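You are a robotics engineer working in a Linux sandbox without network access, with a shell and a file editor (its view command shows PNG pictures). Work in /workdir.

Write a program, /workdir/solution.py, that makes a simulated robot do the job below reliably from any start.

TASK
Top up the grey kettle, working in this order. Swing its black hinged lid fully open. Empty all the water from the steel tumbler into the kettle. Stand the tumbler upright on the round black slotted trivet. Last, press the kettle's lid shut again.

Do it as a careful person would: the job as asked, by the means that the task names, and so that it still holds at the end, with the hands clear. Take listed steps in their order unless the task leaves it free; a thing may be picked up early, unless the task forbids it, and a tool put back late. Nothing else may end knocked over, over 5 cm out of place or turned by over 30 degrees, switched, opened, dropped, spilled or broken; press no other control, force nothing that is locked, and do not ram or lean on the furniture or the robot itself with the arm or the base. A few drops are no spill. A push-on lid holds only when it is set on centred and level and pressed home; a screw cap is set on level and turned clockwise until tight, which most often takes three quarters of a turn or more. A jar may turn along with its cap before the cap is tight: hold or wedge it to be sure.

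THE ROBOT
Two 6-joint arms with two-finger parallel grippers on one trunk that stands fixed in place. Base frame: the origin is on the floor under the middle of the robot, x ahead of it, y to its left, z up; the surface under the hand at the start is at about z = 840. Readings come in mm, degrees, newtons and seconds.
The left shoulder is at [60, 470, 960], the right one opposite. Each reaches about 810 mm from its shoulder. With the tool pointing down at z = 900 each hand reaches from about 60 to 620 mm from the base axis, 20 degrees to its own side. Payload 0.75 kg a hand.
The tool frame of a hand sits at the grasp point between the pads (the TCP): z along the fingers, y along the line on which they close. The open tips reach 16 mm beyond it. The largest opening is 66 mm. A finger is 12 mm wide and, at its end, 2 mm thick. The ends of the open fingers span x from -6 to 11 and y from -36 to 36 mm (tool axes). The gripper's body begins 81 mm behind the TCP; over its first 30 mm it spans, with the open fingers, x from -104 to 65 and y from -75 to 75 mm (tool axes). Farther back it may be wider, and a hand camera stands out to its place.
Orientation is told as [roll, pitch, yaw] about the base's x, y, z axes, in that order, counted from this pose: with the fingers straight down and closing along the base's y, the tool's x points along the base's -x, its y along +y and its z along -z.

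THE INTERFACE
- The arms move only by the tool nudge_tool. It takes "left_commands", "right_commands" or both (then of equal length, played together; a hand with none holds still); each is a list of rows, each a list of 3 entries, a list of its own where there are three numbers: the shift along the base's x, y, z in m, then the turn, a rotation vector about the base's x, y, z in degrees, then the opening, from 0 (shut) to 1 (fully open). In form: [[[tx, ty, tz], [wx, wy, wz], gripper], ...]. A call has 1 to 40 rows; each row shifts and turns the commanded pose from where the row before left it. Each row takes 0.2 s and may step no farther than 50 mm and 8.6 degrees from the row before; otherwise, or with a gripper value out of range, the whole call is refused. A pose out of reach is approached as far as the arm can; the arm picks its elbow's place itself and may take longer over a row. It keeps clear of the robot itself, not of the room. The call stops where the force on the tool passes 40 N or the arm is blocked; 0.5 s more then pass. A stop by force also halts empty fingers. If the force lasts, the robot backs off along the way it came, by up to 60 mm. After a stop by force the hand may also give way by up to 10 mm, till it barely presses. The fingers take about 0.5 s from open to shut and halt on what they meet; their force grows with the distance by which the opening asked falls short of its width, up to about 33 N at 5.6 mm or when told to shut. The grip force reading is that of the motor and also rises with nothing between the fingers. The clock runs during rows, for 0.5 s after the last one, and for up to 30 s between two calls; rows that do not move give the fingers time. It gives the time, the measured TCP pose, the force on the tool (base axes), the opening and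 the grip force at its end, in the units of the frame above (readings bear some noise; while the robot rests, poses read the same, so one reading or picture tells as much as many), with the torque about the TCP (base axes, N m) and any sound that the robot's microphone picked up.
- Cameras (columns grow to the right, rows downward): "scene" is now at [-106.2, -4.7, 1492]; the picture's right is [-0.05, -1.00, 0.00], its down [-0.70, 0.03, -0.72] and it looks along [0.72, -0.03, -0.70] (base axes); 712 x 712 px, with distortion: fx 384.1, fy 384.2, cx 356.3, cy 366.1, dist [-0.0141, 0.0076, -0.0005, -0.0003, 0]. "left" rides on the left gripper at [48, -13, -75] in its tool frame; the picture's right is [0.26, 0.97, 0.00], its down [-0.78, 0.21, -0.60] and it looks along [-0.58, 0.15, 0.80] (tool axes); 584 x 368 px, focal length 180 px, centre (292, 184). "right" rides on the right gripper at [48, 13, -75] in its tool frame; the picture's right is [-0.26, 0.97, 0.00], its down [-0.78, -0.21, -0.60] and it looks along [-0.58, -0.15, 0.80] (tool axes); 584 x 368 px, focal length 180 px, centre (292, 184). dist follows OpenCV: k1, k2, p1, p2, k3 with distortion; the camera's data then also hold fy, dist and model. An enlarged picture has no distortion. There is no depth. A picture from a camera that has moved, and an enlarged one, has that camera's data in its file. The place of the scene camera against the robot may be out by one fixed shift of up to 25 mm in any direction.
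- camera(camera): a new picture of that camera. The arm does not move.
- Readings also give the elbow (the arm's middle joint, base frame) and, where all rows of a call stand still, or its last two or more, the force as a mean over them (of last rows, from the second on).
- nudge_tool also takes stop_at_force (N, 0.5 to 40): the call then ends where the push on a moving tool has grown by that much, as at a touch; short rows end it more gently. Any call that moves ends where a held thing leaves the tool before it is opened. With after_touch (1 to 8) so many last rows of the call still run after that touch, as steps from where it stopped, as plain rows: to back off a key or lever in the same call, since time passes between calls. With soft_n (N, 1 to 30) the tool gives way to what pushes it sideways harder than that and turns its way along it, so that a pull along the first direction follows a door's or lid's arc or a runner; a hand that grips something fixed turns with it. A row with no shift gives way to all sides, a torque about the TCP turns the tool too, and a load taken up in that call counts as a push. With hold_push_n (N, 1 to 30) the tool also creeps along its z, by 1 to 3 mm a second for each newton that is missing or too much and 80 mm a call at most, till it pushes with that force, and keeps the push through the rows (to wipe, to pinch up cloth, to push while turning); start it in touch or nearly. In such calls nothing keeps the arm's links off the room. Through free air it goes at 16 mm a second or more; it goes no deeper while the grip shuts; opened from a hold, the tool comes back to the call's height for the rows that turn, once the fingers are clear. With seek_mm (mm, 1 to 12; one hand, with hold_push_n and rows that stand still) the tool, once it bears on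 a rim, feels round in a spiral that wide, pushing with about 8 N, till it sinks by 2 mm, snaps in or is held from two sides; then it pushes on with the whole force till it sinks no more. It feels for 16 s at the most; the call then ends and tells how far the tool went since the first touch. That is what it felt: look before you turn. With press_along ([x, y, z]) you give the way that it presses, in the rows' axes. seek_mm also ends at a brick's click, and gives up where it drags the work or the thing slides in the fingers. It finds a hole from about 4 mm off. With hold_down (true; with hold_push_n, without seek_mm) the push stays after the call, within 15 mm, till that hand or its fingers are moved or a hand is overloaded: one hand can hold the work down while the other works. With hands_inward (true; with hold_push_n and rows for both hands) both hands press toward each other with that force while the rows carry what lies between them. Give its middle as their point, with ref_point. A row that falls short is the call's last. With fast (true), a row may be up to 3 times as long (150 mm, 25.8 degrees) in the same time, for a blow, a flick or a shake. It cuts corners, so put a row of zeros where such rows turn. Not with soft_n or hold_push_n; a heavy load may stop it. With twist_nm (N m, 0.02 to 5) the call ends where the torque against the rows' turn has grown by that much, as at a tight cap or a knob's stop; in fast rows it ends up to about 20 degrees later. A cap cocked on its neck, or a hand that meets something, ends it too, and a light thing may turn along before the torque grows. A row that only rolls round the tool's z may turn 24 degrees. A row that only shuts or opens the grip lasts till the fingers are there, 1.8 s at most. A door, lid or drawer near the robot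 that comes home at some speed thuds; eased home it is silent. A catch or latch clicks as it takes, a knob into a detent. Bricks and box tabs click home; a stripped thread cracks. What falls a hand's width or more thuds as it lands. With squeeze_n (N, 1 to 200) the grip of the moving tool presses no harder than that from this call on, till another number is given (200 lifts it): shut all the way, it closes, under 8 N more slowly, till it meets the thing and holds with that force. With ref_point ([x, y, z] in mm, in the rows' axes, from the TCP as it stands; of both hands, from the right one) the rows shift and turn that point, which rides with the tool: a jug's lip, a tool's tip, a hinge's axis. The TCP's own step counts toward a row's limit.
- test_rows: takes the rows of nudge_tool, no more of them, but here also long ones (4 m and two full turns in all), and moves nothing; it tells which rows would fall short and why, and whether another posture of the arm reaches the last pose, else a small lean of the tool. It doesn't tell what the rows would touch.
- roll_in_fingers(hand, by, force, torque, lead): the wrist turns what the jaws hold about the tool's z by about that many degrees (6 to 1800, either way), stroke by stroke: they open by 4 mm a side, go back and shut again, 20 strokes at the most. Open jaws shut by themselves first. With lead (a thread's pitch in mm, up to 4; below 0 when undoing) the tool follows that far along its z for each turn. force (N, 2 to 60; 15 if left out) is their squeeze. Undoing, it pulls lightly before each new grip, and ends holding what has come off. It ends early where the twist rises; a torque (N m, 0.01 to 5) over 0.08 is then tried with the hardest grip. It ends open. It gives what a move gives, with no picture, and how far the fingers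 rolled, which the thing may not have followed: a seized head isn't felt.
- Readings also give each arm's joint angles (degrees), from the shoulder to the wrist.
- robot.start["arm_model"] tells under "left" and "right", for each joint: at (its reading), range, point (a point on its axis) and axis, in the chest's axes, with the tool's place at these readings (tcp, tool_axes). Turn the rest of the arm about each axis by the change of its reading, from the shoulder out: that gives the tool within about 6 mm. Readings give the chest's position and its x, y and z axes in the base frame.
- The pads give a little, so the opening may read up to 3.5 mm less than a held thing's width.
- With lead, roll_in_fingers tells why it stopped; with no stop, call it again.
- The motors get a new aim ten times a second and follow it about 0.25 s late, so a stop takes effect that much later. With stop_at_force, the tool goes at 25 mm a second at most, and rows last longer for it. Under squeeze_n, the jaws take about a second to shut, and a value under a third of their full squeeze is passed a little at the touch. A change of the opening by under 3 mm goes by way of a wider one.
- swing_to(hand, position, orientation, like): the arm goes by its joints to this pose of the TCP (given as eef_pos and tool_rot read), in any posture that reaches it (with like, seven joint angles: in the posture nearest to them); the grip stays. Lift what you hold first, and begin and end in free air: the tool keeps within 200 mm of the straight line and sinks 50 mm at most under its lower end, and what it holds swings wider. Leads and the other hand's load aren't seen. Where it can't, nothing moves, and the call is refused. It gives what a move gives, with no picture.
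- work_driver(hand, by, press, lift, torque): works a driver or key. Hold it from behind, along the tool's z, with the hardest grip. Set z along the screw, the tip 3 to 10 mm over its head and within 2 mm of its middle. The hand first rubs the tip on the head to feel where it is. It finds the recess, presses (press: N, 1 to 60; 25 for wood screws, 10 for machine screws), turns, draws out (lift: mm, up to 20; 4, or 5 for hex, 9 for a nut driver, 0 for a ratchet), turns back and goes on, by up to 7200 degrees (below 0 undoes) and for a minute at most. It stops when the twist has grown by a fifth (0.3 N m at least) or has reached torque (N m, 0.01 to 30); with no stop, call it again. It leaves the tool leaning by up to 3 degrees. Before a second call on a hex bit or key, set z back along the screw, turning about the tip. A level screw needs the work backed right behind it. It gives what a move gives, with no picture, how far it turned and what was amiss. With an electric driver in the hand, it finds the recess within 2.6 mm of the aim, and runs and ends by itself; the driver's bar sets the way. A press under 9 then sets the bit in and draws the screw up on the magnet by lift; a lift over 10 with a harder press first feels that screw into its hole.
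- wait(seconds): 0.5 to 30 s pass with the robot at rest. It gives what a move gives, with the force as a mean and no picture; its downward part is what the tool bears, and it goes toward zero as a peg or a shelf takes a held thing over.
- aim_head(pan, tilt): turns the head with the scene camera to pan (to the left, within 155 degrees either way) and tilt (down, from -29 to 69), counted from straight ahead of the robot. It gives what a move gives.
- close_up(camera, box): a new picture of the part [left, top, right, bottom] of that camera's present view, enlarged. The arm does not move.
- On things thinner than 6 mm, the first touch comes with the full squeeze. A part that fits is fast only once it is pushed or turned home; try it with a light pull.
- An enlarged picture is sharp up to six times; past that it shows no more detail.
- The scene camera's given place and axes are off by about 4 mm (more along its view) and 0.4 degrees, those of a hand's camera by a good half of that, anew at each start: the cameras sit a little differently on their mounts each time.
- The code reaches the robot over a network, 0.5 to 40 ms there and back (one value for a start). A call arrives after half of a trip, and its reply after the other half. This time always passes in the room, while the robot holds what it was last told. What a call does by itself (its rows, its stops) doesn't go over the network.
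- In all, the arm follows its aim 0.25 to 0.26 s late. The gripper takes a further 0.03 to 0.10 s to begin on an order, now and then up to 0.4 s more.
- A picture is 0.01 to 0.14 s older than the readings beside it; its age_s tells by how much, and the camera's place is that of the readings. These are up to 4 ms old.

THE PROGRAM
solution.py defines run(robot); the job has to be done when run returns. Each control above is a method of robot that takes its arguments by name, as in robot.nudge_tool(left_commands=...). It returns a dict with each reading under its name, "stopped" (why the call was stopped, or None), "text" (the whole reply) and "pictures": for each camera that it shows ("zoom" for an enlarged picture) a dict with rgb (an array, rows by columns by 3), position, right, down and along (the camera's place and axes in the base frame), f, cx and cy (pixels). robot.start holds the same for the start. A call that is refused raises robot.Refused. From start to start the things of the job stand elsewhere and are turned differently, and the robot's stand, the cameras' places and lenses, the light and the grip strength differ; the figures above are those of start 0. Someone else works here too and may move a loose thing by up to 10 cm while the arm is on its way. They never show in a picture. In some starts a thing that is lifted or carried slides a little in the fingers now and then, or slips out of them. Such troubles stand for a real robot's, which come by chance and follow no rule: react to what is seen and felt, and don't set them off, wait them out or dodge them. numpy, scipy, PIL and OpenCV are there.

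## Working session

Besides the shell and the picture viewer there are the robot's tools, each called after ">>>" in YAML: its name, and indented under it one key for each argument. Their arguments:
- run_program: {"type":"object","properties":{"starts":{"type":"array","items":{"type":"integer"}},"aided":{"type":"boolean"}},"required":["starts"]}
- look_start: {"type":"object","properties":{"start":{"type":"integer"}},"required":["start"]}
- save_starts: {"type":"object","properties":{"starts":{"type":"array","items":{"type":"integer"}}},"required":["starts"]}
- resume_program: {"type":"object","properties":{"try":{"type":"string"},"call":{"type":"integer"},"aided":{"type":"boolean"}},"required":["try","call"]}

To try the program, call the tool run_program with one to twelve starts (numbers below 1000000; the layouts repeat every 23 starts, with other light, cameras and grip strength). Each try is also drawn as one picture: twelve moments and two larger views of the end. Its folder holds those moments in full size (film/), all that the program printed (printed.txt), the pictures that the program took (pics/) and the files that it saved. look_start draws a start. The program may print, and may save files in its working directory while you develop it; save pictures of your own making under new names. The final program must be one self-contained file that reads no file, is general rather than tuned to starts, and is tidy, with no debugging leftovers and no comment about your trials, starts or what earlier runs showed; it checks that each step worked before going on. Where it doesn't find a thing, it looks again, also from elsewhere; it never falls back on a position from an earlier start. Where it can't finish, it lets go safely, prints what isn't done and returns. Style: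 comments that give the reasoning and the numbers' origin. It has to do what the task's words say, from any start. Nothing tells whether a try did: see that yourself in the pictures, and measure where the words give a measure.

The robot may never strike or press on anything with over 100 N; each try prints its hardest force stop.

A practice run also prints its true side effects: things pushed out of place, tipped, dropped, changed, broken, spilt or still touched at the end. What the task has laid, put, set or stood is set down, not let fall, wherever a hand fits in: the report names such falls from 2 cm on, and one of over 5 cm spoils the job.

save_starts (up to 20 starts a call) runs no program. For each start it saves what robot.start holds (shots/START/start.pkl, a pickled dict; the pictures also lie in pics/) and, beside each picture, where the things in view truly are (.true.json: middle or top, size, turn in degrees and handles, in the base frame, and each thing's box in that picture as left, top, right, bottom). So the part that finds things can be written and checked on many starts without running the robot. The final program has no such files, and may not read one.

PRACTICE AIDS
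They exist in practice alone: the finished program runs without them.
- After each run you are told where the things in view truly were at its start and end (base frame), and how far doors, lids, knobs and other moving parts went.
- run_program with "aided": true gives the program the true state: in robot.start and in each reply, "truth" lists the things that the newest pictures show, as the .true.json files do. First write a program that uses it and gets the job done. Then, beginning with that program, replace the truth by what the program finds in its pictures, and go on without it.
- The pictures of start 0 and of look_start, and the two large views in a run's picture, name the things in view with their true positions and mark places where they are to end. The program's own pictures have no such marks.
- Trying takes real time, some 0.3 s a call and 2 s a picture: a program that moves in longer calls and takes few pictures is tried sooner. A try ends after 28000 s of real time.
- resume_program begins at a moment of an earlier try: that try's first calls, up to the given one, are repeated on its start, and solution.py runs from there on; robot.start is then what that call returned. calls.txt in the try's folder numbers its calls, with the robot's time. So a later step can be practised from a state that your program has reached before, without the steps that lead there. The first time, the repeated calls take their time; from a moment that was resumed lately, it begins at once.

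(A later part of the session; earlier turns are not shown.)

```bash
cd /workdir; cat src/40_shapes.py
```

```text
# ------------------------------------------------------------------ shapes
# All sizes are measured in enlarged pictures from the calibrated cameras. A thing gives its
# distance from points, for planning, and its outline, for finding it in a picture. An outline
# is a list of curves with a point every 5 mm or so, NaN where hidden. A thing made from arrays
# stands for many guesses, and its curves then have one more axis in front.

def box_points(x, y, z, step):
    """Points on the faces of a box with these ranges."""
    axes = [np.linspace(low, high, int((high - low) / step) + 2) for low, high in (x, y, z)]
    points = vec(*np.meshgrid(*axes)).reshape(-1, 3)
    return points[((points == points.min(0)) | (points == points.max(0))).any(1)]


# In tool axes: rail, wrist, the housing on top and its post, and the hand camera underneath.
HAND_PARTS = [box_points((-22, 22), (-75, 75), (-110, -81), 23),
              box_points((-26, 26), (-28, 28), (-215, -120), 30),
              box_points((-104, -56), (-22, 22), (-137, -88), 25),
              box_points((-55, -25), (-10, 10), (-125, -105), 31),
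              box_points((30, 65), (-24, 24), (-95, -74), 25)]
# Cross sections of a finger: z, its span in x, and its inner and outer face beyond the opening.
FINGER = np.array([[17, -2, 8, 0, 2], [8, -5, 9, 0, 5], [0, -7, 10, 1, 8], [-10, -11, 12, 1, 12],
                   [-20, -14, 13, 2, 16], [-32, -19, 15, 2, 21], [-45, -24, 22, 3, 27],
                   [-58, -28, 28, 4, 29], [-72, -20, 20, 4, 29]], float)


def fingers(opening):
    return [np.array([[x, side * (opening / 2 + y), z] for z, low, high, inner, outer in FINGER
                      for x in (low, (low + high) / 2, high) for y in (inner, outer)])
            for side in (-1, 1)]


def hand_points(opening):
    return np.vstack(fingers(opening) + HAND_PARTS)


def to_rod(points, start, end, radius):
    start, run = np.asarray(start, float), np.subtract(end, start)
    share = np.clip((points - start) @ run / (run @ run), 0, 1)
    return norm(points - start - share[..., None] * run) - radius


def to_prism(*beyond):
    """The distance to a solid, from how far a point is beyond each of its crossing bounds."""
    beyond = np.stack(np.broadcast_arrays(*beyond), -1)
    return norm(np.maximum(beyond, 0)) + np.minimum(beyond.max(-1), 0)


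def cone_sides(eye, low, high, count):
    """The two sides of a cone about the z axis between two (height, radius), as seen from the
    eye, and the angles between which it faces the eye."""
    (z0, r0), (z1, r1) = low, high
    half = acos((r0 + (r1 - r0) / (z1 - z0) * (eye[..., 2] - z0)) / norm(eye[..., :2]))
    facing = atan2(eye[..., 1], eye[..., 0]) + np.array([-half, half])
    z, radius = np.linspace(low, high, count).T
    return [vec(radius * cos(angle), radius * sin(angle), z) for angle in facing[..., None]], facing


def shown(where, curve):
    return np.where(np.asarray(where)[..., None], curve, np.nan)


class Thing:
    # The share of its outline that must lie on edges: a true place gives 0.45 to 0.75, and a
    # wrong one up to 0.25.
    GOOD = 0.35

    def shifted(self, x, y, z=0.0):
        other = copy.copy(self)
        other.place = self.place + vec(x, y, z)
        return other


class Kettle(Thing):
    """Its own axes start on the counter under the middle of its body, with x to the spout."""

    RIM, RIM_RADIUS, FOOT_RADIUS = 198.0, 60.0, 80.0
    HINGE = np.array([-61.5, 0, 199])
    KNOB, KNOB_RADIUS = np.array([13.0, 0, 224]), 12.0
    LID_RADIUS, LID_FRONT = 59.0, 42.0
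    LID_UNDER, LID_EDGE, LID_TOP = 192.0, 199.5, 209.0
    OPEN = 82.0                             # the hinge's stop
    HANDLE = np.array([[-58.0, 0, 178], [-104, 0, 180], [-123, 0, 160], [-126, 0, 59],
                       [-107, 0, 42], [-75, 0, 37]])

    def __init__(self, x, y, heading=0.0, lid=0.0):
        self.place, self.heading, self.lid = vec(x, y, COUNTER), heading, lid
        self.axes = rot_z(heading)

    def world(self, points):
        return self.place + np.asarray(points, float) @ self.axes.T

    def on_lid(self, points, lid):
        """Where points of the shut lid (kettle's axes) are when it is open by that angle."""
        return self.world(self.HINGE + apply(rot_y(-np.asarray(lid, float)), points - self.HINGE))

    def lid_axes(self, lid):
        return self.axes @ rot_y(-np.asarray(lid, float))

    def hull(self):
        return self.world(np.vstack([arc(88, 0, 24), arc(66, 215, 24), [[86, 0, 200]],
                                     self.HANDLE + [-16, 14, 12], self.HANDLE + [-16, -14, 12]]))

    def window(self):
        """The middle and the reach of a close look at it."""
        return self.place + 140 * UP, 200

    def radius(self, height):
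        return np.interp(height, [0, self.RIM], [self.FOOT_RADIUS, self.RIM_RADIUS])

    def to_body(self, points):
        p = (points - self.place) @ self.axes
        parts = [to_prism(norm(p[..., :2]) - self.radius(p[..., 2]), p[..., 2] - self.RIM),
                 to_rod(p, (50, 0, 186), (69, 0, 186), 11),         # spout
                 to_rod(p, (-38, 65, 22), (-56, 97, 22), 20)]       # switch
        parts += [to_rod(p, a, b, 12) for a, b in zip(self.HANDLE, self.HANDLE[1:])]
        return np.min(parts, 0)

    def to_lid(self, points, lid, knob=True):
        p = (points - self.world(self.HINGE)) @ self.lid_axes(lid) + self.HINGE
        radius = norm(p[..., :2])
        dome = self.LID_TOP - 6 * np.minimum(radius / self.LID_RADIUS, 1) ** 2
        distance = to_prism(np.maximum(radius - self.LID_RADIUS, p[..., 0] - self.LID_FRONT),
                            np.maximum(p[..., 2] - dome, self.LID_UNDER - p[..., 2]))
        if knob:
            distance = np.minimum(distance, to_rod(p, self.KNOB - 12 * UP, self.KNOB - 3 * UP,
                                                   self.KNOB_RADIUS + 1))
        return distance

    def distance(self, points):
        # The exact shape is slow to ask, and is only needed close by.
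        distance = to_rod(points, self.world((-20, 0, 60)), self.world((-20, 0, 200)), 135)
        near = points[distance < 40]
        distance[distance < 40] = np.minimum(self.to_body(near), self.to_lid(near, self.lid))
        return distance

    def outline(self, eye, rough=False):
        """A rough outline is only what looks much the same at any heading."""
        eye = apply(inv(self.axes), eye - self.place)
        sides, facing = cone_sides(eye, (27, 78.5), (187, 60.9), 28)
        spout = np.exp(-(np.linspace(-180, 180, 73) / 16) ** 2)
        curves = sides + [arc(78.4, 15.2, 40, *facing),             # the black foot's upper edge
                          arc(79.8, 2.4, 24, facing[0] + 35, facing[1] - 35),
                          arc(58.5 + 17.2 * spout, self.RIM - 2.8 * spout, 73, -180, 180)]
        if not rough:
            curves += self.handle_outline(eye) + self.lid_outline(eye)
        return [placed(curve, self.place, self.axes) for curve in curves]

    def handle_outline(self, eye):
        line = finer(self.HANDLE, 6)
        ray = eye[..., None, :] - line
        across = np.cross(np.gradient(line, axis=0), ray)
        # It is hidden where the ray to the eye leads through the body.
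        share = np.clip(-(line * ray)[..., :2].sum(-1) / norm(ray[..., :2]) ** 2, 0, 1)
        nearest = line + share[..., None] * ray
        seen = norm(nearest[..., :2]) > self.radius(nearest[..., 2]) - 3
        seen |= nearest[..., 2] > self.RIM + 35
        return [shown(seen, line + side * across / norm(across)[..., None]) for side in (-11, 11)]

    def lid_outline(self, eye):
        def edge(radius, front, z):
            corner = acos(front / radius)
            return [arc(radius, z, 46, corner, 360 - corner),
                    vec(front, np.linspace(-0.9, 0.9, 15) * radius * sin(corner), z)]

        middle = self.LID_EDGE * UP
        toward = apply(rot_y(self.lid), eye - self.HINGE) + self.HINGE - middle
        toward = (toward / norm(toward)[..., None])[..., None, :]
        rise = toward[..., 2]
        round_edge, front_edge = edge(self.LID_RADIUS, self.LID_FRONT, self.LID_EDGE)
        # The round edge of a shut lid lies on the rim, and would match with the lid open too.
        curves = [shown(np.asarray(self.lid)[..., None] > 20, round_edge), front_edge,
                  shown(rise > -0.3, self.KNOB + arc(11.3, 0, 21))]
        # Seen from the side, the near half of its skirt shows, and the skyline of its dome.
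        curves += [shown((rise < 0) | ((rise < 0.4) & ((curve * toward)[..., :2].sum(-1) > 0)), curve)
                   for curve in edge(52.8, 37.6, self.LID_UNDER)]
        dome = np.array([self.LID_RADIUS, self.LID_RADIUS, self.LID_TOP - self.LID_EDGE])
        turn = rot_z(atan2(toward[..., 1], toward[..., 0]))
        turn = turn @ rot_y(-atan2(rise / dome[2], norm(toward[..., :2]) / dome[0]) - 90)
        skyline = middle + dome * apply(turn, arc(1, 0, 25, -80, 80))
        curves.append(shown((abs(rise - 0.1) < 0.2) & (skyline[..., 0] < self.LID_FRONT), skyline))
        return [self.HINGE + (curve - self.HINGE) @ rot_y(self.lid) for curve in curves]


class Tumbler(Thing):
    HEIGHT, RIM_RADIUS = 95.0, 38.0
    PROFILE = np.array([[1, 26.2], [83, 33.4], [HEIGHT, RIM_RADIUS]])   # height and radius

    def __init__(self, x, y, z=COUNTER, axes=np.eye(3)):
        self.place, self.axes = vec(x, y, z), axes

    @classmethod
    def radius(cls, height):
        return np.interp(height, *cls.PROFILE.T)

    @classmethod
    def points(cls):
        return np.vstack([arc(cls.radius(z), z, 17)[1:] for z in (0, 25, 50, 75, cls.HEIGHT)])

    def hull(self):
        return placed(self.points() * [1.2, 1.2, 1], self.place, self.axes)

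    def window(self):
        return self.place + 50 * self.axes[:, 2], 130

    def distance(self, points):
        p = points - self.place
        return to_prism(norm(p[..., :2]) - self.radius(p[..., 2]), p[..., 2] - self.HEIGHT)

    def outline(self, eye, rough=False):
        eye = apply(inv(self.axes), eye - self.place)
        sides, facing = cone_sides(eye, *self.PROFILE[:2], 18)
        # The far half of an end shows only from beyond that end.
        whole = [facing[0], facing[0] + 360]
        curves = sides + [
            arc(self.RIM_RADIUS, self.HEIGHT, 48, *np.where(eye[..., 2] > self.HEIGHT, whole, facing)),
            arc(25.8, 1, 20, *np.where(eye[..., 2] < 0, whole, facing))]
        return [placed(curve, self.place, self.axes) for curve in curves]


class Trivet(Thing):
    HEIGHT, RADIUS = 18.0, 90.0
    GOOD = 0.43                             # its slats give a ring beside the true one about 0.35

    def __init__(self, x, y):
        self.place = vec(x, y, COUNTER)

    def hull(self):
        return self.place + np.vstack([arc(self.RADIUS + 10, z, 24) for z in (0, self.HEIGHT)])

    def window(self):
        return self.place, 140

    def slats(self):
        return self.place + np.array([arc(radius, self.HEIGHT, 40) for radius in range(20, 75, 5)])

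    def level(self, x, y):
        """The height of what a tumbler stands on at this place."""
        return COUNTER + self.HEIGHT * (np.hypot(x - self.place[0], y - self.place[1]) < self.RADIUS)

    def distance(self, points):
        p = points - self.place
        return to_prism(norm(p[..., :2]) - self.RADIUS, p[..., 2] - self.HEIGHT)

    def outline(self, eye, rough=False):
        """The outer and the inner edge of its ring."""
        return [self.place[..., None, :] + arc(radius, z, 73) for radius, z in ((89.2, 17), (82, 18))]
```

```bash
cd /workdir; cat src/50_plans.py
```

```text
# ------------------------------------------------------------------ plans
# A plan is chosen from many candidate paths at once. Their poses are arrays whose first axis
# runs along the path and whose second runs over the candidates.

def strain(q):
    """How ill a joint path suits the arm; infinite where it cannot be followed.

    A stretched arm is the least exact, a folded one comes near its own base, and a roll that
    races ahead of the other joints tells of a path close by the wrist's singular posture.
    """
    step = abs(np.diff(q, axis=0)).max((0, -1), initial=0)
    cost = ((np.maximum(65 - q[..., 2].min(0), 0) / 15) ** 2
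            + (np.maximum(q[..., 2].max(0) - 145, 0) / 10) ** 2
            + (np.maximum(step - 8, 0) / 6) ** 2)
    return np.where(in_range(q).all(0) & (step < 22), cost, np.inf)


def best(cost, spare):
    """The index and total cost of the best candidate that has room, or (None, inf).

    spare(indices) gives how many mm those candidates have beyond what they need. That is the
    slow part, so it is asked in order of cost until no better candidate can follow.
    """
    order = np.argsort(cost)[:np.isfinite(cost).sum()]
    winner, lowest = None, np.inf
    for first in range(0, len(order), 20):
        some = order[first:first + 20]
        if cost[some[0]] >= lowest:
            break
        room = spare(some)
        total = np.where(room > 0, cost[some] + (np.maximum(12 - room, 0) / 6) ** 2, np.inf)
        if total.min() < lowest:
            winner, lowest = some[total.argmin()], total.min()
    return winner, lowest


def gap(arm, q, body, things, floor=COUNTER):
    """The least distance along each joint path from the forearm, and from the body (points
    in tool axes), to the things and to the floor."""
    elbow, wrist, tcp, tool = arm.links(q)
    hand = placed(body, tcp, tool)
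    forearm = np.stack([wrist + share * (elbow - wrist) for share in (0, 0.15, 0.3, 0.5, 0.7)], -2)
    least = hand[..., 2].min((0, -1)) - floor
    for thing in things:
        least = np.minimum(least, thing.distance(hand).min((0, -1)))
        least = np.minimum(least, thing.distance(forearm).min((0, -1)) - 40)
    return least


def free_path(arm, goal, body, things):
    """Postures that lead from where the arm is to the goal with room for the body, or None.

    The way is straight in the joints if that is clear. Else, near one end or both, the arm is
    drawn up and back, and swung aside at the waist.
    """
    options = np.split(np.array(choices(*[[0, 0.3], [0, 0.3, 0.6, 1], [0, -12, 12]] * 2)), 2)
    vias = []
    for here, there, (share, rise, aside) in zip((arm.q, goal), (goal, arm.q), options):
        via = here + share[:, None] * (there - here)
        via[:, 0] += aside
        via[:, 1:3] += rise[:, None] * ([-28, 85] - via[:, 1:3])
        vias.append(via)
    q = finer([arm.q + 0 * vias[0], *vias, goal + 0 * vias[0]], 10)
    length = norm(np.diff(arm.links(q)[2], axis=0)).sum(0) + abs(np.diff(q, axis=0)).max(-1).sum(0)
    # The moving arm strays by up to 15 mm. Next to its ends the way may have less room.
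    ends = [min(22, gap(arm, end[None, None], body, things)[0] - 5) for end in (arm.q, goal)]
    parts = (slice(0, 5), ends[0]), (slice(5, -5), 22), (slice(-5, None), ends[1])
    index, _ = best(length / 100 + options[0][0] + options[1][0], lambda some: np.min(
        [gap(arm, q[part, some], body, things) - needed for part, needed in parts], 0))
    return None if index is None else q[10::10, index]


class KnobPinch:
    """A pinch on the lid's knob that rides with the lid between shut and open.

    In the lid's axes the fingers close level, along the heading `turn`, and the tool leans
    by `lean` about that line. A rigid pinch leaves the light kettle at rest, so the lean
    changes on the way, by `swivel`, only where the arm could not follow otherwise.
    """

    POINT = np.array([3.0, 0, 6])           # the middle of the pads, in tool axes
    WIDTH = 46.0                            # opening that leaves 11 mm on each side of the knob
    BACK = 60.0                             # how far off the hand waits

    def __init__(self, arm, turn, lean, swivel, cost=0.0):
        self.arm, self.turn, self.lean, self.swivel, self.cost = arm, turn, lean, swivel, cost

    def pose(self, kettle, lid, back=0.0):
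        lean = self.lean + self.swivel * lid / kettle.OPEN
        tool = kettle.lid_axes(lid) @ rot_z(self.turn) @ rot_y(180 + lean)
        return kettle.on_lid(kettle.KNOB, lid) - apply(tool, self.POINT + vec(0, 0, back)), tool

    def lid_at(self, kettle, tcp):
        """The lid's angle at which the pinch is nearest to this TCP."""
        lids = np.arange(0, kettle.OPEN + 0.1, 0.5)
        return lids[norm(self.pose(kettle, lids)[0] - tcp).argmin()]

    @classmethod
    def plan(cls, arm, kettle, closing):
        lids = np.r_[0, 0, np.linspace(0, kettle.OPEN + 2, 16), [kettle.OPEN] * 2]
        backs = np.r_[cls.BACK, cls.BACK / 2, np.zeros(16), cls.BACK / 2, cls.BACK]
        lids, backs = [column[::-1 if closing else 1, None] for column in (lids, backs)]
        turn, lean, end = choices(np.arange(0, 360, 10), *[np.arange(-80, 81, 10)] * 2)
        tcps, tools = cls(arm, turn, lean, end - lean).pose(kettle, lids, backs)
        # A swivel about any line but the hinge's twists the kettle as well.
        twist = abs(end - lean) / 25 * (1 + abs(sin(turn))) + (lean / 72) ** 6 + (end / 72) ** 6
        body = hand_points(cls.WIDTH)

        def spare(some):
            points = placed(body, tcps[:, some], tools[:, some])
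            to_lid = [kettle.to_lid(at, lid, knob=False) for at, lid in zip(points, lids[:, 0])]
            # The fingers are meant to come near the lid; the rest keeps farther off.
            room = np.minimum(to_lid, kettle.to_body(points)) - np.where(body[:, 2] > -60, -6, 5)
            return np.where(np.min(to_lid, (0, 2)) > 0, room.min((0, 2)), 0)

        index, cost = best(strain(arm.joint_path(tcps, tools)) + twist, spare)
        return None if index is None else cls(arm, turn[index], lean[index], (end - lean)[index], cost)


class FingerLift:
    """Works the lid with the lower of the open fingers, where the hinge is on the far side
    and the knob swings out of reach.

    The finger dips into the spout, gets its pad under the lid's front edge and lifts. To shut
    the lid, the upper finger draws its top edge forward, and it comes down on the lower one.
    """

    # Waypoints: the lid's angle, the lower fingertip's x on the lid and its height over the
    # lid's underside, the tool's pitch and the opening. The pad is steep in the spout, which
    # is only 34 mm long.
    OPENS = dict(
        near=[[0, 50, 70, 62, 66], [0, 47, 22, 62, 66], [0, 47, -6, 62, 66]],
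        swing=[[0, 47, -6, 62, 66], [0, 37, -6, 62, 66], [5, 35, -6, 52, 66],
               [10, 32, -4, 42, 66], [20, 24, 0, 30, 66], [30, 20, 2, 25, 66],
               [45, 20, 2, 22, 66], [60, 20, 2, 18, 66], [78, 20, 2, 15, 66]],
        off=[[82, 20, 2, 15, 66], [82, 20, -50, 15, 66]])
    SHUTS = dict(
        near=[[82, 80, -30, 50, 42], [82, 40, -10, 50, 42], [82, 10, -8, 50, 42]],
        swing=[[82, 10, -8, 50, 42], [76, 3, -8, 50, 42], [68, 3, -8, 50, 42],
               [60, 10, -4, 45, 42], [45, 18, 0, 35, 42], [35, 20, 2, 28, 66],
               [20, 26, 0, 32, 66], [12, 33, -3, 42, 66], [6, 37, -4, 52, 66]],
        off=[[6, 37, -4, 52, 66], [3, 50, 2, 58, 66], [0, 56, 70, 62, 66]])

    def __init__(self, arm, side, turn, swerve, cost=0.0):
        self.arm, self.side, self.turn, self.swerve, self.cost = arm, side, turn, swerve, cost

    def pose(self, kettle, table):
        """The tool heads for the hinge, but for `turn` at first and `swerve` more when open."""
        lid, x, z, pitch, opening = np.moveaxis(table, -1, 0)
        heading = kettle.heading + 180 + self.turn + self.swerve * lid / kettle.OPEN
        tool = rot_z(heading) @ rot_y(90 + pitch) @ rot_z(90 * self.side)
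        tip = vec(3, -self.side * opening / 2, 16)
        return kettle.on_lid(vec(x, 0, kettle.LID_UNDER + z), lid) - apply(tool, tip), tool

    @classmethod
    def plan(cls, arm, kettle, closing):
        table = finer(np.vstack(list((cls.SHUTS if closing else cls.OPENS).values())), 2)[:, None]
        side, turn, swerve = choices([-1, 1], [-20, -10, 0, 10, 20], np.arange(-30, 31, 10))
        q = arm.joint_path(*cls(arm, side, turn, swerve).pose(kettle, table))
        # Its margins are smaller than those of a pinch on the knob, so it counts as dearer.
        cost = strain(q) + 3.5 + (turn / 15) ** 2 + ((turn + swerve) / 35) ** 2
        index = cost.argmin()
        return cls(arm, side[index], turn[index], swerve[index], cost[index]) if cost[index] < np.inf else None


class Press:
    """The shut fingertips on top of the lid's knob."""

    TOP = Kettle.KNOB + 7 * UP
    WAIT = 45.0                             # how high over it the hand waits

    def __init__(self, arm, pitch, slant, cost=0.0):
        self.arm, self.pitch, self.slant, self.cost = arm, pitch, slant, cost

    def pose(self, kettle, up):
        tool = self.arm.axes(kettle.place, self.pitch + 0.0 * up, self.slant)
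        # What touches is the lowest corner of the tips.
        return kettle.world(self.TOP) + vec(0, 0, up) - apply(tool, [8, 0, 16]), tool

    @classmethod
    def plan(cls, arm, kettle):
        pitch, slant = choices(np.arange(25, 86, 10), [-30, -15, 0, 15, 30])
        q = arm.joint_path(*cls(arm, pitch, slant).pose(kettle, np.array([[cls.WAIT], [20], [-8]])))
        cost = strain(q) + ((85 - pitch) / 50) ** 2 + (slant / 30) ** 2
        index, cost = best(cost, lambda some: gap(arm, q[:, some], np.vstack(HAND_PARTS), [kettle]) - 8)
        return None if index is None else cls(arm, pitch[index], slant[index], cost)


class Hold:
    """How the tumbler sits in the fingers: its foot and its axes, in the tool's axes.

    It tapers from 76 to 55 mm and the hand opens 66 mm, so it is taken from the side and low
    down. The tool is pitched so that the hand camera under it clears the counter.
    """

    def __init__(self, depth=7.0, height=36.0, pitch=28.0, aside=0.0):
        """The TCP is so far past the tumbler's axis, above its foot and to its side."""
        self.numbers = np.array([depth, height, pitch, aside])
        self.axes = inv(rot_y(90 + pitch))
        self.foot = apply(self.axes, -vec(depth, aside, height))

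    def for_standing(self):
        """After a slide the hand camera may hang lower than the tumbler's foot. The hand must
        then pitch more, and set the tumbler down leaning by a few degrees."""
        hold = self
        while ((np.vstack(HAND_PARTS) - hold.foot) @ hold.axes)[:, 2].min() < 6:
            hold = Hold(*hold.numbers + [0, 0, 1, 0])
        return hold

    def pose(self, foot, axes):
        """The hand's pose that gives the tumbler this one."""
        tool = axes @ self.axes.T
        return foot - apply(tool, self.foot), tool

    def tumbler(self, tcp, tool):
        return Tumbler(*(tcp + apply(tool, self.foot)).T, tool @ self.axes)

    def body(self):
        return np.vstack([hand_points(60), placed(Tumbler.points(), self.foot, self.axes)])


def bearing(arm, point):
    return atan2(point[..., 1] - arm.base[1], point[..., 0] - arm.base[0])


class Stand:
    """The hand's way to and from a tumbler that stands at a place, along a heading."""

    # Waypoints: how far back along the heading and how far up. At the first, all of the hand
    # is higher than the tumbler, wherever that may have been moved.
    SIDEWAYS = np.array([[85.0, 95], [70, 0], [35, 0], [0, 0]])
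    LIFT = 55.0

    def __init__(self, arm, place, heading, cost=0.0):
        self.arm, self.place, self.heading, self.cost = arm, place, heading, cost

    def pose(self, hold, back, up):
        axes = rot_z(self.heading + 0.0 * (back + up))
        return hold.pose(self.place + apply(axes, vec(-back, 0, up)), axes)

    def away(self, hold):
        """The poses from above the place down to it and away from the tumbler."""
        return self.pose(hold, *np.vstack([[0, self.LIFT], self.SIDEWAYS[::-1]]).T)

    def lifted(self, hold):
        """The joint readings after picking up."""
        back, up = finer(np.vstack([self.SIDEWAYS, [0, self.LIFT]]), 3).T
        return self.arm.joint_path(*self.pose(hold, back, up))[-1]

    @classmethod
    def plans(cls, arm, place, hold, things):
        """The ways that have room among the things, best first."""
        back, up = finer(np.vstack([cls.SIDEWAYS, [0, cls.LIFT]]), 3).T[..., None]
        slant = np.r_[0.0, np.outer(np.arange(12, 90, 12), [-1, 1]).ravel()]
        heading = bearing(arm, place) + slant
        q = arm.joint_path(*cls(arm, place, heading).pose(hold, back, up))
        room = gap(arm, q, hand_points(OPENING), things, floor=-np.inf) - 6
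        cost = strain(q) + (slant / 45) ** 2 + (np.maximum(25 - room, 0) / 12) ** 2
        cost[room < 0] = np.inf
        return [cls(arm, place, heading[i], cost[i]) for i in np.argsort(cost) if cost[i] < np.inf]


@functools.cache
def headroom(margin=19, cell=4, half=65):
    """For each cell round an open kettle, the height from which on a point keeps the margin
    from it. The margin covers 5 mm of calibration error and 10 mm of sag."""
    kettle, cells = Kettle(0, 0, 0, Kettle.OPEN), cell * np.arange(-half, half + 1)
    heights = np.full((len(cells),) * 2, float(margin))
    for z in range(margin, 340, 3):
        heights[kettle.distance(vec(cells[:, None], cells, COUNTER + z)) < margin] = z + 3

    def lookup(points):
        i, j = np.moveaxis(np.clip(points[..., :2] / cell + half + 0.5, 0, 2 * half).astype(int), -1, 0)
        return heights[i, j]

    return lookup


class Pour:
    """Tips the tumbler over the kettle, as low as the rim and the open lid allow.

    The hand heads along `heading` at first and the tumbler tips toward `way`; both turn by
    `drift` as it tips. From the first drop on, the stream's middle stays at the point `aim`.
    The half-full tumbler starts to pour at 55 degrees and is empty before 100.
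    """

    TILTS = np.array([0.0, 12, 24, 35, 45, 54, 63, 72, 81, 90, 99, 108])
    FLOWING = 45.0
    # The middle of what the open lid leaves free, and places up to 18 mm from the axis.
    AIMS = np.array([[6.0, 0, 0], [20, 0, 0], [13, 14, 0], [13, -14, 0], [0, 18, 0], [0, -18, 0]])

    def __init__(self, arm, heading, way, drift, aim, heights=None, cost=0.0):
        self.arm, self.heading, self.way, self.drift = arm, heading, way, drift
        self.aim, self.heights, self.cost = aim, heights, cost

    def tumbler(self, kettle, tilt, height):
        """The tumbler's foot and axes at this tilt, with its lip so high above the rim."""
        way = rot_z(self.way + self.drift * tilt / self.TILTS[-1])
        # The stream is thrown 22 mm in a fall of 80 mm, and the last drops fall straight.
        short = apply(way, vec(1.2 * np.sqrt(height), 0, 0))
        # Before the water flows the tumbler keeps nearer to the arm, which saves reach.
        back = vec(45 * np.maximum(1 - tilt / self.FLOWING, 0), 0, 0)
        lip = (kettle.world(self.aim + vec(0, 0, kettle.RIM + height)) - short
               - apply(rot_z(bearing(self.arm, kettle.place)), back))
        tipped = way @ rot_y(tilt)
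        return (lip - apply(tipped, [Tumbler.RIM_RADIUS, 0, Tumbler.HEIGHT]),
                tipped @ rot_z(self.heading - self.way))

    def poses(self, kettle, hold, tilts):
        return hold.pose(*self.tumbler(kettle, tilts, np.interp(tilts, self.TILTS, self.heights)))

    @classmethod
    def plans(cls, arm, kettle, hold):
        """The best few ways to pour with this arm, best first."""
        slant, aside, side, drift, aim = choices(np.arange(-60, 61, 10), np.arange(45, 121, 15),
                                                 [-1, 1], [-25, 0, 25], range(len(cls.AIMS)))
        heading = bearing(arm, kettle.place) + slant
        every = cls(arm, heading, heading + side * aside, drift, cls.AIMS[aim.astype(int)])
        # Only those are worked out that the arm can follow at a usual height.
        tilts, body = cls.TILTS[:, None], hold.body()
        usual = np.interp(tilts, [0, 54, 108], [120, 50, 35])
        kept = strain(arm.joint_path(*hold.pose(*every.tumbler(kettle, tilts, usual)))) < np.inf
        kept |= strain(arm.joint_path(*hold.pose(*every.tumbler(kettle, tilts, usual + 100)))) < np.inf
        slant, aside, drift, aim = slant[kept], aside[kept], drift[kept], aim[kept]
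        every = cls(arm, every.heading[kept], every.way[kept], drift, every.aim[kept])
        heights = np.empty((len(tilts), kept.sum()))
        for row, tilt in zip(heights, tilts):
            tcps, tools = hold.pose(*every.tumbler(kettle, tilt, 60.0))
            points = placed(body, (tcps - kettle.place) @ kettle.axes, kettle.axes.T @ tools)
            row[:] = np.maximum(60 + (headroom()(points) - points[..., 2]).max(-1), 25)
        # The height changes by 1.6 mm a degree at most, which is about that of tipping in place.
        heights = (heights - 1.6 * abs(tilts - tilts.T)[..., None]).max(1)
        q = arm.joint_path(*hold.pose(*every.tumbler(kettle, tilts, heights)))
        fall = heights[5:10].mean(0)
        # Tipped sideways the tumbler lies on one finger; tipped forward it may swivel.
        cost = (strain(q) + (fall / 70) ** 2 + (slant / 60) ** 2 + cos(aside) ** 2
                + (drift / 40) ** 2 + 0.8 * (aim > 0))
        plans = []
        while len(plans) < 3:
            i, total = best(cost, lambda some: gap(arm, q[:, some], body, [kettle]) - 5)
            if i is None:
                break
            plans.append(cls(arm, every.heading[i], every.way[i], drift[i], every.aim[i], heights[:, i], total))
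            cost[(abs(slant - slant[i]) < 15) & (abs(wrap(every.way - every.way[i])) < 60)] = np.inf
        return plans


def level_path(arm, q, hold, onward, things):
    """A joint path from q that carries the tumbler upright to the first of the hand's poses
    `onward`, in a posture from which the rest of them can be followed. Gives it and its cost.

    The tumbler swings about the arm's waist, higher than the dishes on the counter. The
    hand's slant against the arm changes early or late, so as to get round or squarely
    through the wrist's straight posture.
    """
    def polar(tcp, tool):
        tumbler = hold.tumbler(tcp, tool)
        foot, axes, turn = tumbler.place, tumbler.axes, bearing(arm, tumbler.place)
        return np.array([turn, norm((foot - arm.base)[:2]), foot[2],
                         wrap(atan2(axes[1, 0], axes[0, 0]) - turn)])

    start, end = polar(*arm.links(q)[2:]), polar(onward[0][0], onward[1][0])
    high, far = max(start[2], end[2], COUNTER + 130), max(start[1], end[1])
    slants = [start[3], 0, end[3]]
    z, radius, first, last, early, late = choices(
        [COUNTER + 130, high, high + 60], [min(start[1], end[1]), far, min(far, 480)],
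        slants, slants, [0, 1], [0, 1])
    way = [start, [*start[:3], np.where(early, first, start[3])], [start[0], radius, z, first],
           [end[0], radius, z, last], [*end[:3], np.where(late, last, end[3])], end]
    way = [np.stack(np.broadcast_arrays(*point, z)[:4], -1) for point in way]
    turn, radius, z, slant = np.moveaxis(finer(way, 14), -1, 0)
    feet = vec(arm.base[0] + radius * cos(turn), arm.base[1] + radius * sin(turn), z)
    paths = arm.joint_path(*hold.pose(feet, rot_z(turn + slant)), near=q)
    rest = arm.joint_path(*[np.repeat(part[:, None], paths.shape[1], 1) for part in onward], near=paths[-1])
    length = norm(np.diff(feet, axis=0)).sum(0) + 3 * abs(np.diff(slant, axis=0)).sum(0)
    cost = strain(paths) + length / 400 + np.where(strain(rest) < np.inf, 0, np.inf)
    body = hold.body()
    # Next to its ends the way cannot have more room than they have.
    needed = min(25, *[gap(arm, paths[i][None, :1], body, things)[0] - 6 for i in (0, -1)])
    index, cost = best(cost, lambda some: 2 * (gap(arm, paths[::2, some], body, things) - needed))
    return (None if index is None else paths[:, index]), cost
```

```bash
cd /workdir; cat src/60_eyes.py
```

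```text
# ------------------------------------------------------------------ eyes

class Edges:
    """The way in which edges run at each pixel of a view, to match outlines against.

    Only an edge's direction counts, not its contrast, which varies with the light and with
    what the steel mirrors. The counter's speckles run every way and add up to nothing.
    """

    def __init__(self, view, solids):
        self.view = view
        log = np.log(cv2.GaussianBlur(view.rgb.astype(np.float32), (0, 0), 1.0) + 12)
        # Brightness and greenness: the black things differ from the counter mostly in tint.
        dy, dx = np.gradient(log @ np.float32([[1 / 3, -1], [1 / 3, 2], [1 / 3, -1]]), axis=(0, 1))
        xx, yy, xy = [(a * b).sum(2) for a, b in ((dx, dx), (dy, dy), (dx, dy))]
        free = np.ones(xx.shape, np.float32)
        for points in solids:
            corners = view.pixel(points[view.depth(points) > 5]).astype(np.int32)
            if len(corners):
                cv2.fillConvexPoly(free, cv2.convexHull(corners), 0)
        # Cosine and sine of twice the direction; they fade out at the grain's 4 % a pixel.
        strength = xx + yy + 0.04 ** 2
        field = np.dstack([(yy - xx) / strength * free, -2 * xy / strength * free, free])
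        self.blurred = functools.cache(lambda blur: cv2.GaussianBlur(field, (0, 0), blur))

    def match(self, curves, blur):
        """How many pieces of an outline lie on edges, and how many are in view. With the edges
        blurred by some mm, a rough guess matches too."""
        pixels = [self.view.pixel(curve) for curve in curves]
        middle = np.concatenate([p[..., 1:, :] + p[..., :-1, :] for p in pixels], -2) / 2 - 0.5
        dx, dy = np.nan_to_num(np.concatenate([np.diff(p, axis=-2) for p in pixels], -2)).T
        scale = self.view.focal / max(np.median(self.view.depth(curves[0])), 50)
        found = cv2.remap(self.blurred(round(max(blur * scale, 0.7), 1)),
                          np.nan_to_num(middle, nan=-9).astype(np.float32).reshape(-1, len(dx), 2),
                          None, cv2.INTER_LINEAR).reshape(middle.shape[:-1] + (3,)).T
        along = (found[0] * (dx ** 2 - dy ** 2) + found[1] * 2 * dx * dy) / (dx ** 2 + dy ** 2 + 1e-9)
        return along.sum(0), found[2].sum(0)

    def score(self, thing, blur, rough=False):
        return self.match(thing.outline(self.view.position, rough), blur)[0]

    def quality(self, thing):
        """The share of the outline in view that lies on edges; None if too little is in view."""
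        curves = thing.outline(self.view.position)
        matched, in_view = self.match(curves, 0.6)
        return matched / in_view if in_view > 0.27 * np.isfinite(np.vstack(curves)[:, 0]).sum() else None

    def fitted(self, thing, rough=False):
        """The thing shifted along the counter to where it matches best, within some 20 mm."""
        def score(shifts, blur):
            return self.score(thing.shifted(*shifts), blur, rough)

        shifts = np.array(choices(*[np.arange(-21, 22, 1.5)] * 2))
        return thing.shifted(*refine(score, shifts[:, score(shifts, 1).argmax()], (0.7, 0.3)))

    def grain(self, points):
        """How far the edges at a 2-d array of points all run one way, from 0 to 1."""
        total = self.view.sample(self.blurred(2.0), points).sum((0, 1))
        return norm(total[:2]) / max(total[2], 1)


def refine(score, guess, sizes=(3, 1.5, 0.7, 0.3)):
    """Climb to the best score(guesses, blur) near a guess, in ever finer steps. A degree moves
    the outlines by about a millimetre, so all numbers take the same steps."""
    steps = np.array(choices(*[[0, -1, 1]] * len(guess)))
    for size in sizes:
        for _ in range(6):
            index = score(guess[:, None] + size * steps, max(size, 0.6)).argmax()
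            guess = guess + size * steps[:, index]
            if index == 0:
                break
    return guess


class Eyes:
    def __init__(self, robot, arms, calibration):
        self.robot, self.arms, self.calibration = robot, arms, calibration
        self.scene = View.of(robot.start["pictures"]["scene"])

    # -- pictures

    def picture(self, arm):
        return View.of(self.robot.camera(camera=arm.side)["pictures"][arm.side])

    def enlarged(self, camera, wide, point, reach):
        """The part of a camera's wide view that shows so many mm round a point."""
        size = np.array(wide.rgb.shape[1::-1])
        half = min(reach * wide.focal / max(wide.depth(point), 50), size.min() / 2 - 1)
        middle = np.clip(wide.pixel(point), half, size - half)
        box = np.r_[middle - half, middle + half].astype(int).tolist()
        return View.of(self.robot.close_up(camera=camera, box=box)["pictures"]["zoom"])

    def counter(self):
        """Sharp pictures of the counter within the arms' reach, from the camera as it is told."""
        return [self.enlarged("scene", self.scene, vec(450, y, COUNTER), 330) for y in (250, -250)]

    def edges(self, told, owner=None, hidden=()):
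        """The edges in a picture of the scene camera, or of the owner's hand camera, but for
        what the arms and the hidden things cover."""
        solids = [thing.hull() for thing in hidden]
        for arm in self.arms:
            elbow, wrist, tcp, tool = arm.links(arm.q)
            parts = fingers(arm.opening) + ([] if arm is owner else HAND_PARTS)
            solids += [placed(part * [1.1, 1.05, 1], tcp, tool) for part in parts]
            if arm is not owner:
                joint = box_points(*[(-35, 35)] * 3, 100)
                solids += [np.vstack([elbow + joint, end + joint]) for end in (wrist, arm.base)]
        return Edges(owner.true_view(told, owner.reading) if owner
                     else told.moved(self.calibration.errors[:6]), solids)

    def held(self):
        return [arm.hold.tumbler(*arm.pose()) for arm in self.arms if arm.hold]

    # -- things

    def find(self, make, hidden, last=None, owner=None):
        """Look for a thing with the scene camera or the owner's hand camera. Gives it or None.

        make(x, y) gives the thing sought at a place. A close look goes to where it was last
        seen, and then to the places that match best all over the arms' reach.
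        """
        camera, wide = (owner.side, self.picture(owner)) if owner else ("scene", self.scene)

        def places():
            if last:
                yield last.place[:2]
            whole = wide if owner else self.enlarged(camera, wide, vec(470, -40, 900), 520)
            whole = self.edges(whole, owner, hidden)
            xs, ys = np.arange(190.0, 740, 5), np.arange(-520.0, 500, 5)
            scores = np.array([whole.score(make(x, ys), 2.5, rough=True) for x in xs])
            for _ in range(6):
                i, j = np.unravel_index(scores.argmax(), scores.shape)
                scores[max(i - 6, 0):i + 7, max(j - 6, 0):j + 7] = -np.inf
                yield xs[i], ys[j]

        winner, highest = None, make(0, 0).GOOD
        for thing in itertools.starmap(make, places()):
            edges = self.edges(self.enlarged(camera, wide, *thing.window()), owner, hidden)
            thing, quality = self.examine(edges, edges.fitted(thing, rough=True))
            if quality > highest:
                winner, highest = thing, quality
            if highest > thing.GOOD + 0.1:
                break
        return winner

    def examine(self, edges, thing):
        """Look closely at a thing that is about here. Gives it and how well it matches."""
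        # Bowls and pots have rims like the trivet's. Their grain is near 0.1; slats give over 0.3.
        if isinstance(thing, Trivet) and edges.grain(thing.slats()) < 0.2:
            return thing, 0
        if isinstance(thing, Kettle):
            thing = self.turn_kettle(edges, *thing.place[:2])
        return thing, edges.quality(thing) or 0

    def turn_kettle(self, edges, x, y):
        """Find the heading and the lid's angle of a kettle that stands about here."""
        def score(guesses, blur):
            return edges.score(Kettle(*guesses), blur)

        # The lid rests only shut or beyond 75 degrees; from anywhere between it falls shut.
        fits = []
        for lid in (1, Kettle.OPEN - 2):
            guesses = np.array(choices([x], [y], np.arange(0, 360, 4), [lid]))
            # Edges run side by side here, so a fit may catch on a wrong one: several are tried.
            fits += [refine(score, guesses[:, i], sizes) for i in np.argsort(-score(guesses, 2))[:2]
                     for sizes in ((3, 1.5, 0.7, 0.3), (1.2, 0.7, 0.3))]
        # An open lid has the longer outline, of which some ten pieces match by chance.
        return Kettle(*max(fits, key=lambda fit: score(fit, 0.6) - 10 * (fit[3] > 20)))

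    def gauge(self, kettle):
        """Set the scene camera's height roughly, by how large the kettle looks. To the camera,
        a kettle that seems to float by some mm is the same as hanging that much lower itself."""
        edges = self.edges(self.enlarged("scene", self.scene, *kettle.window()))
        ray = kettle.window()[0] - edges.view.position
        fits = [edges.fitted(kettle.shifted(*z * ray / ray[2])) for z in range(-24, 25, 4)]
        self.calibration.errors[2] -= max(fits, key=lambda fit: edges.score(fit, 0.6)).place[2] - COUNTER

    def follow(self, thing, arm=None):
        """A thing as it is seen now, or None if it is not where it was.

        The scene camera tells, unless an arm is in its way. This arm's own camera shares the
        errors of its hand, in height too, so it has the last word where it sees the thing well.
        """
        far = self.edges(self.enlarged("scene", self.scene, *thing.window()), None, self.held())
        seen = far.fitted(thing)
        quality = far.quality(seen)
        if quality is not None:
            if quality < thing.GOOD:
                return None
            thing = seen
        if arm:
            near = self.edges(self.picture(arm), arm)
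            # The small cost of a shift holds the thing in place where its outline tells little.
            seen = thing.shifted(*refine(lambda shift, blur: near.score(thing.shifted(*shift), blur)
                                         - 0.1 * norm(shift.T) ** 2, np.zeros(3)))
            close_quality = near.quality(seen)
            if close_quality is not None and close_quality > 0.5:
                return seen
            if close_quality is not None and close_quality < (0.25 if quality else thing.GOOD):
                return None
        return thing

    def in_hand(self, arm):
        """How the tumbler sits in the fingers now; as before, where too little of it shows.
        It can slide between the pads and swivel about the line on which they close."""
        pose, last = arm.pose(), arm.hold.numbers
        edges = self.edges(self.enlarged("scene", self.scene, *arm.hold.tumbler(*pose).window()))

        def score(guesses, blur):
            change = norm((guesses.T - last) * [1, 1, 1, 3])
            return edges.score(Hold(*guesses).tumbler(*pose), blur) - 0.3 * change

        guesses = last[:, None] + choices(np.arange(-15, 16, 3), *[np.arange(-24, 25, 3)] * 2, [0])
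        hold = Hold(*refine(score, guesses[:, score(guesses, 2.5).argmax()], (1.5, 0.7, 0.3)))
        return hold if (edges.quality(hold.tumbler(*pose)) or 0) > 0.42 else arm.hold

    def bare_places(self, things):
        """Places between the arms where a tumbler can stand."""
        places = self.calibration.bare_places(45)
        places = places[(abs(places[:, 0] - 360) < 90) & (abs(places[:, 1]) < 190)]
        return places[np.min([thing.distance(places + 30 * UP) for thing in things], 0) > 75]
```

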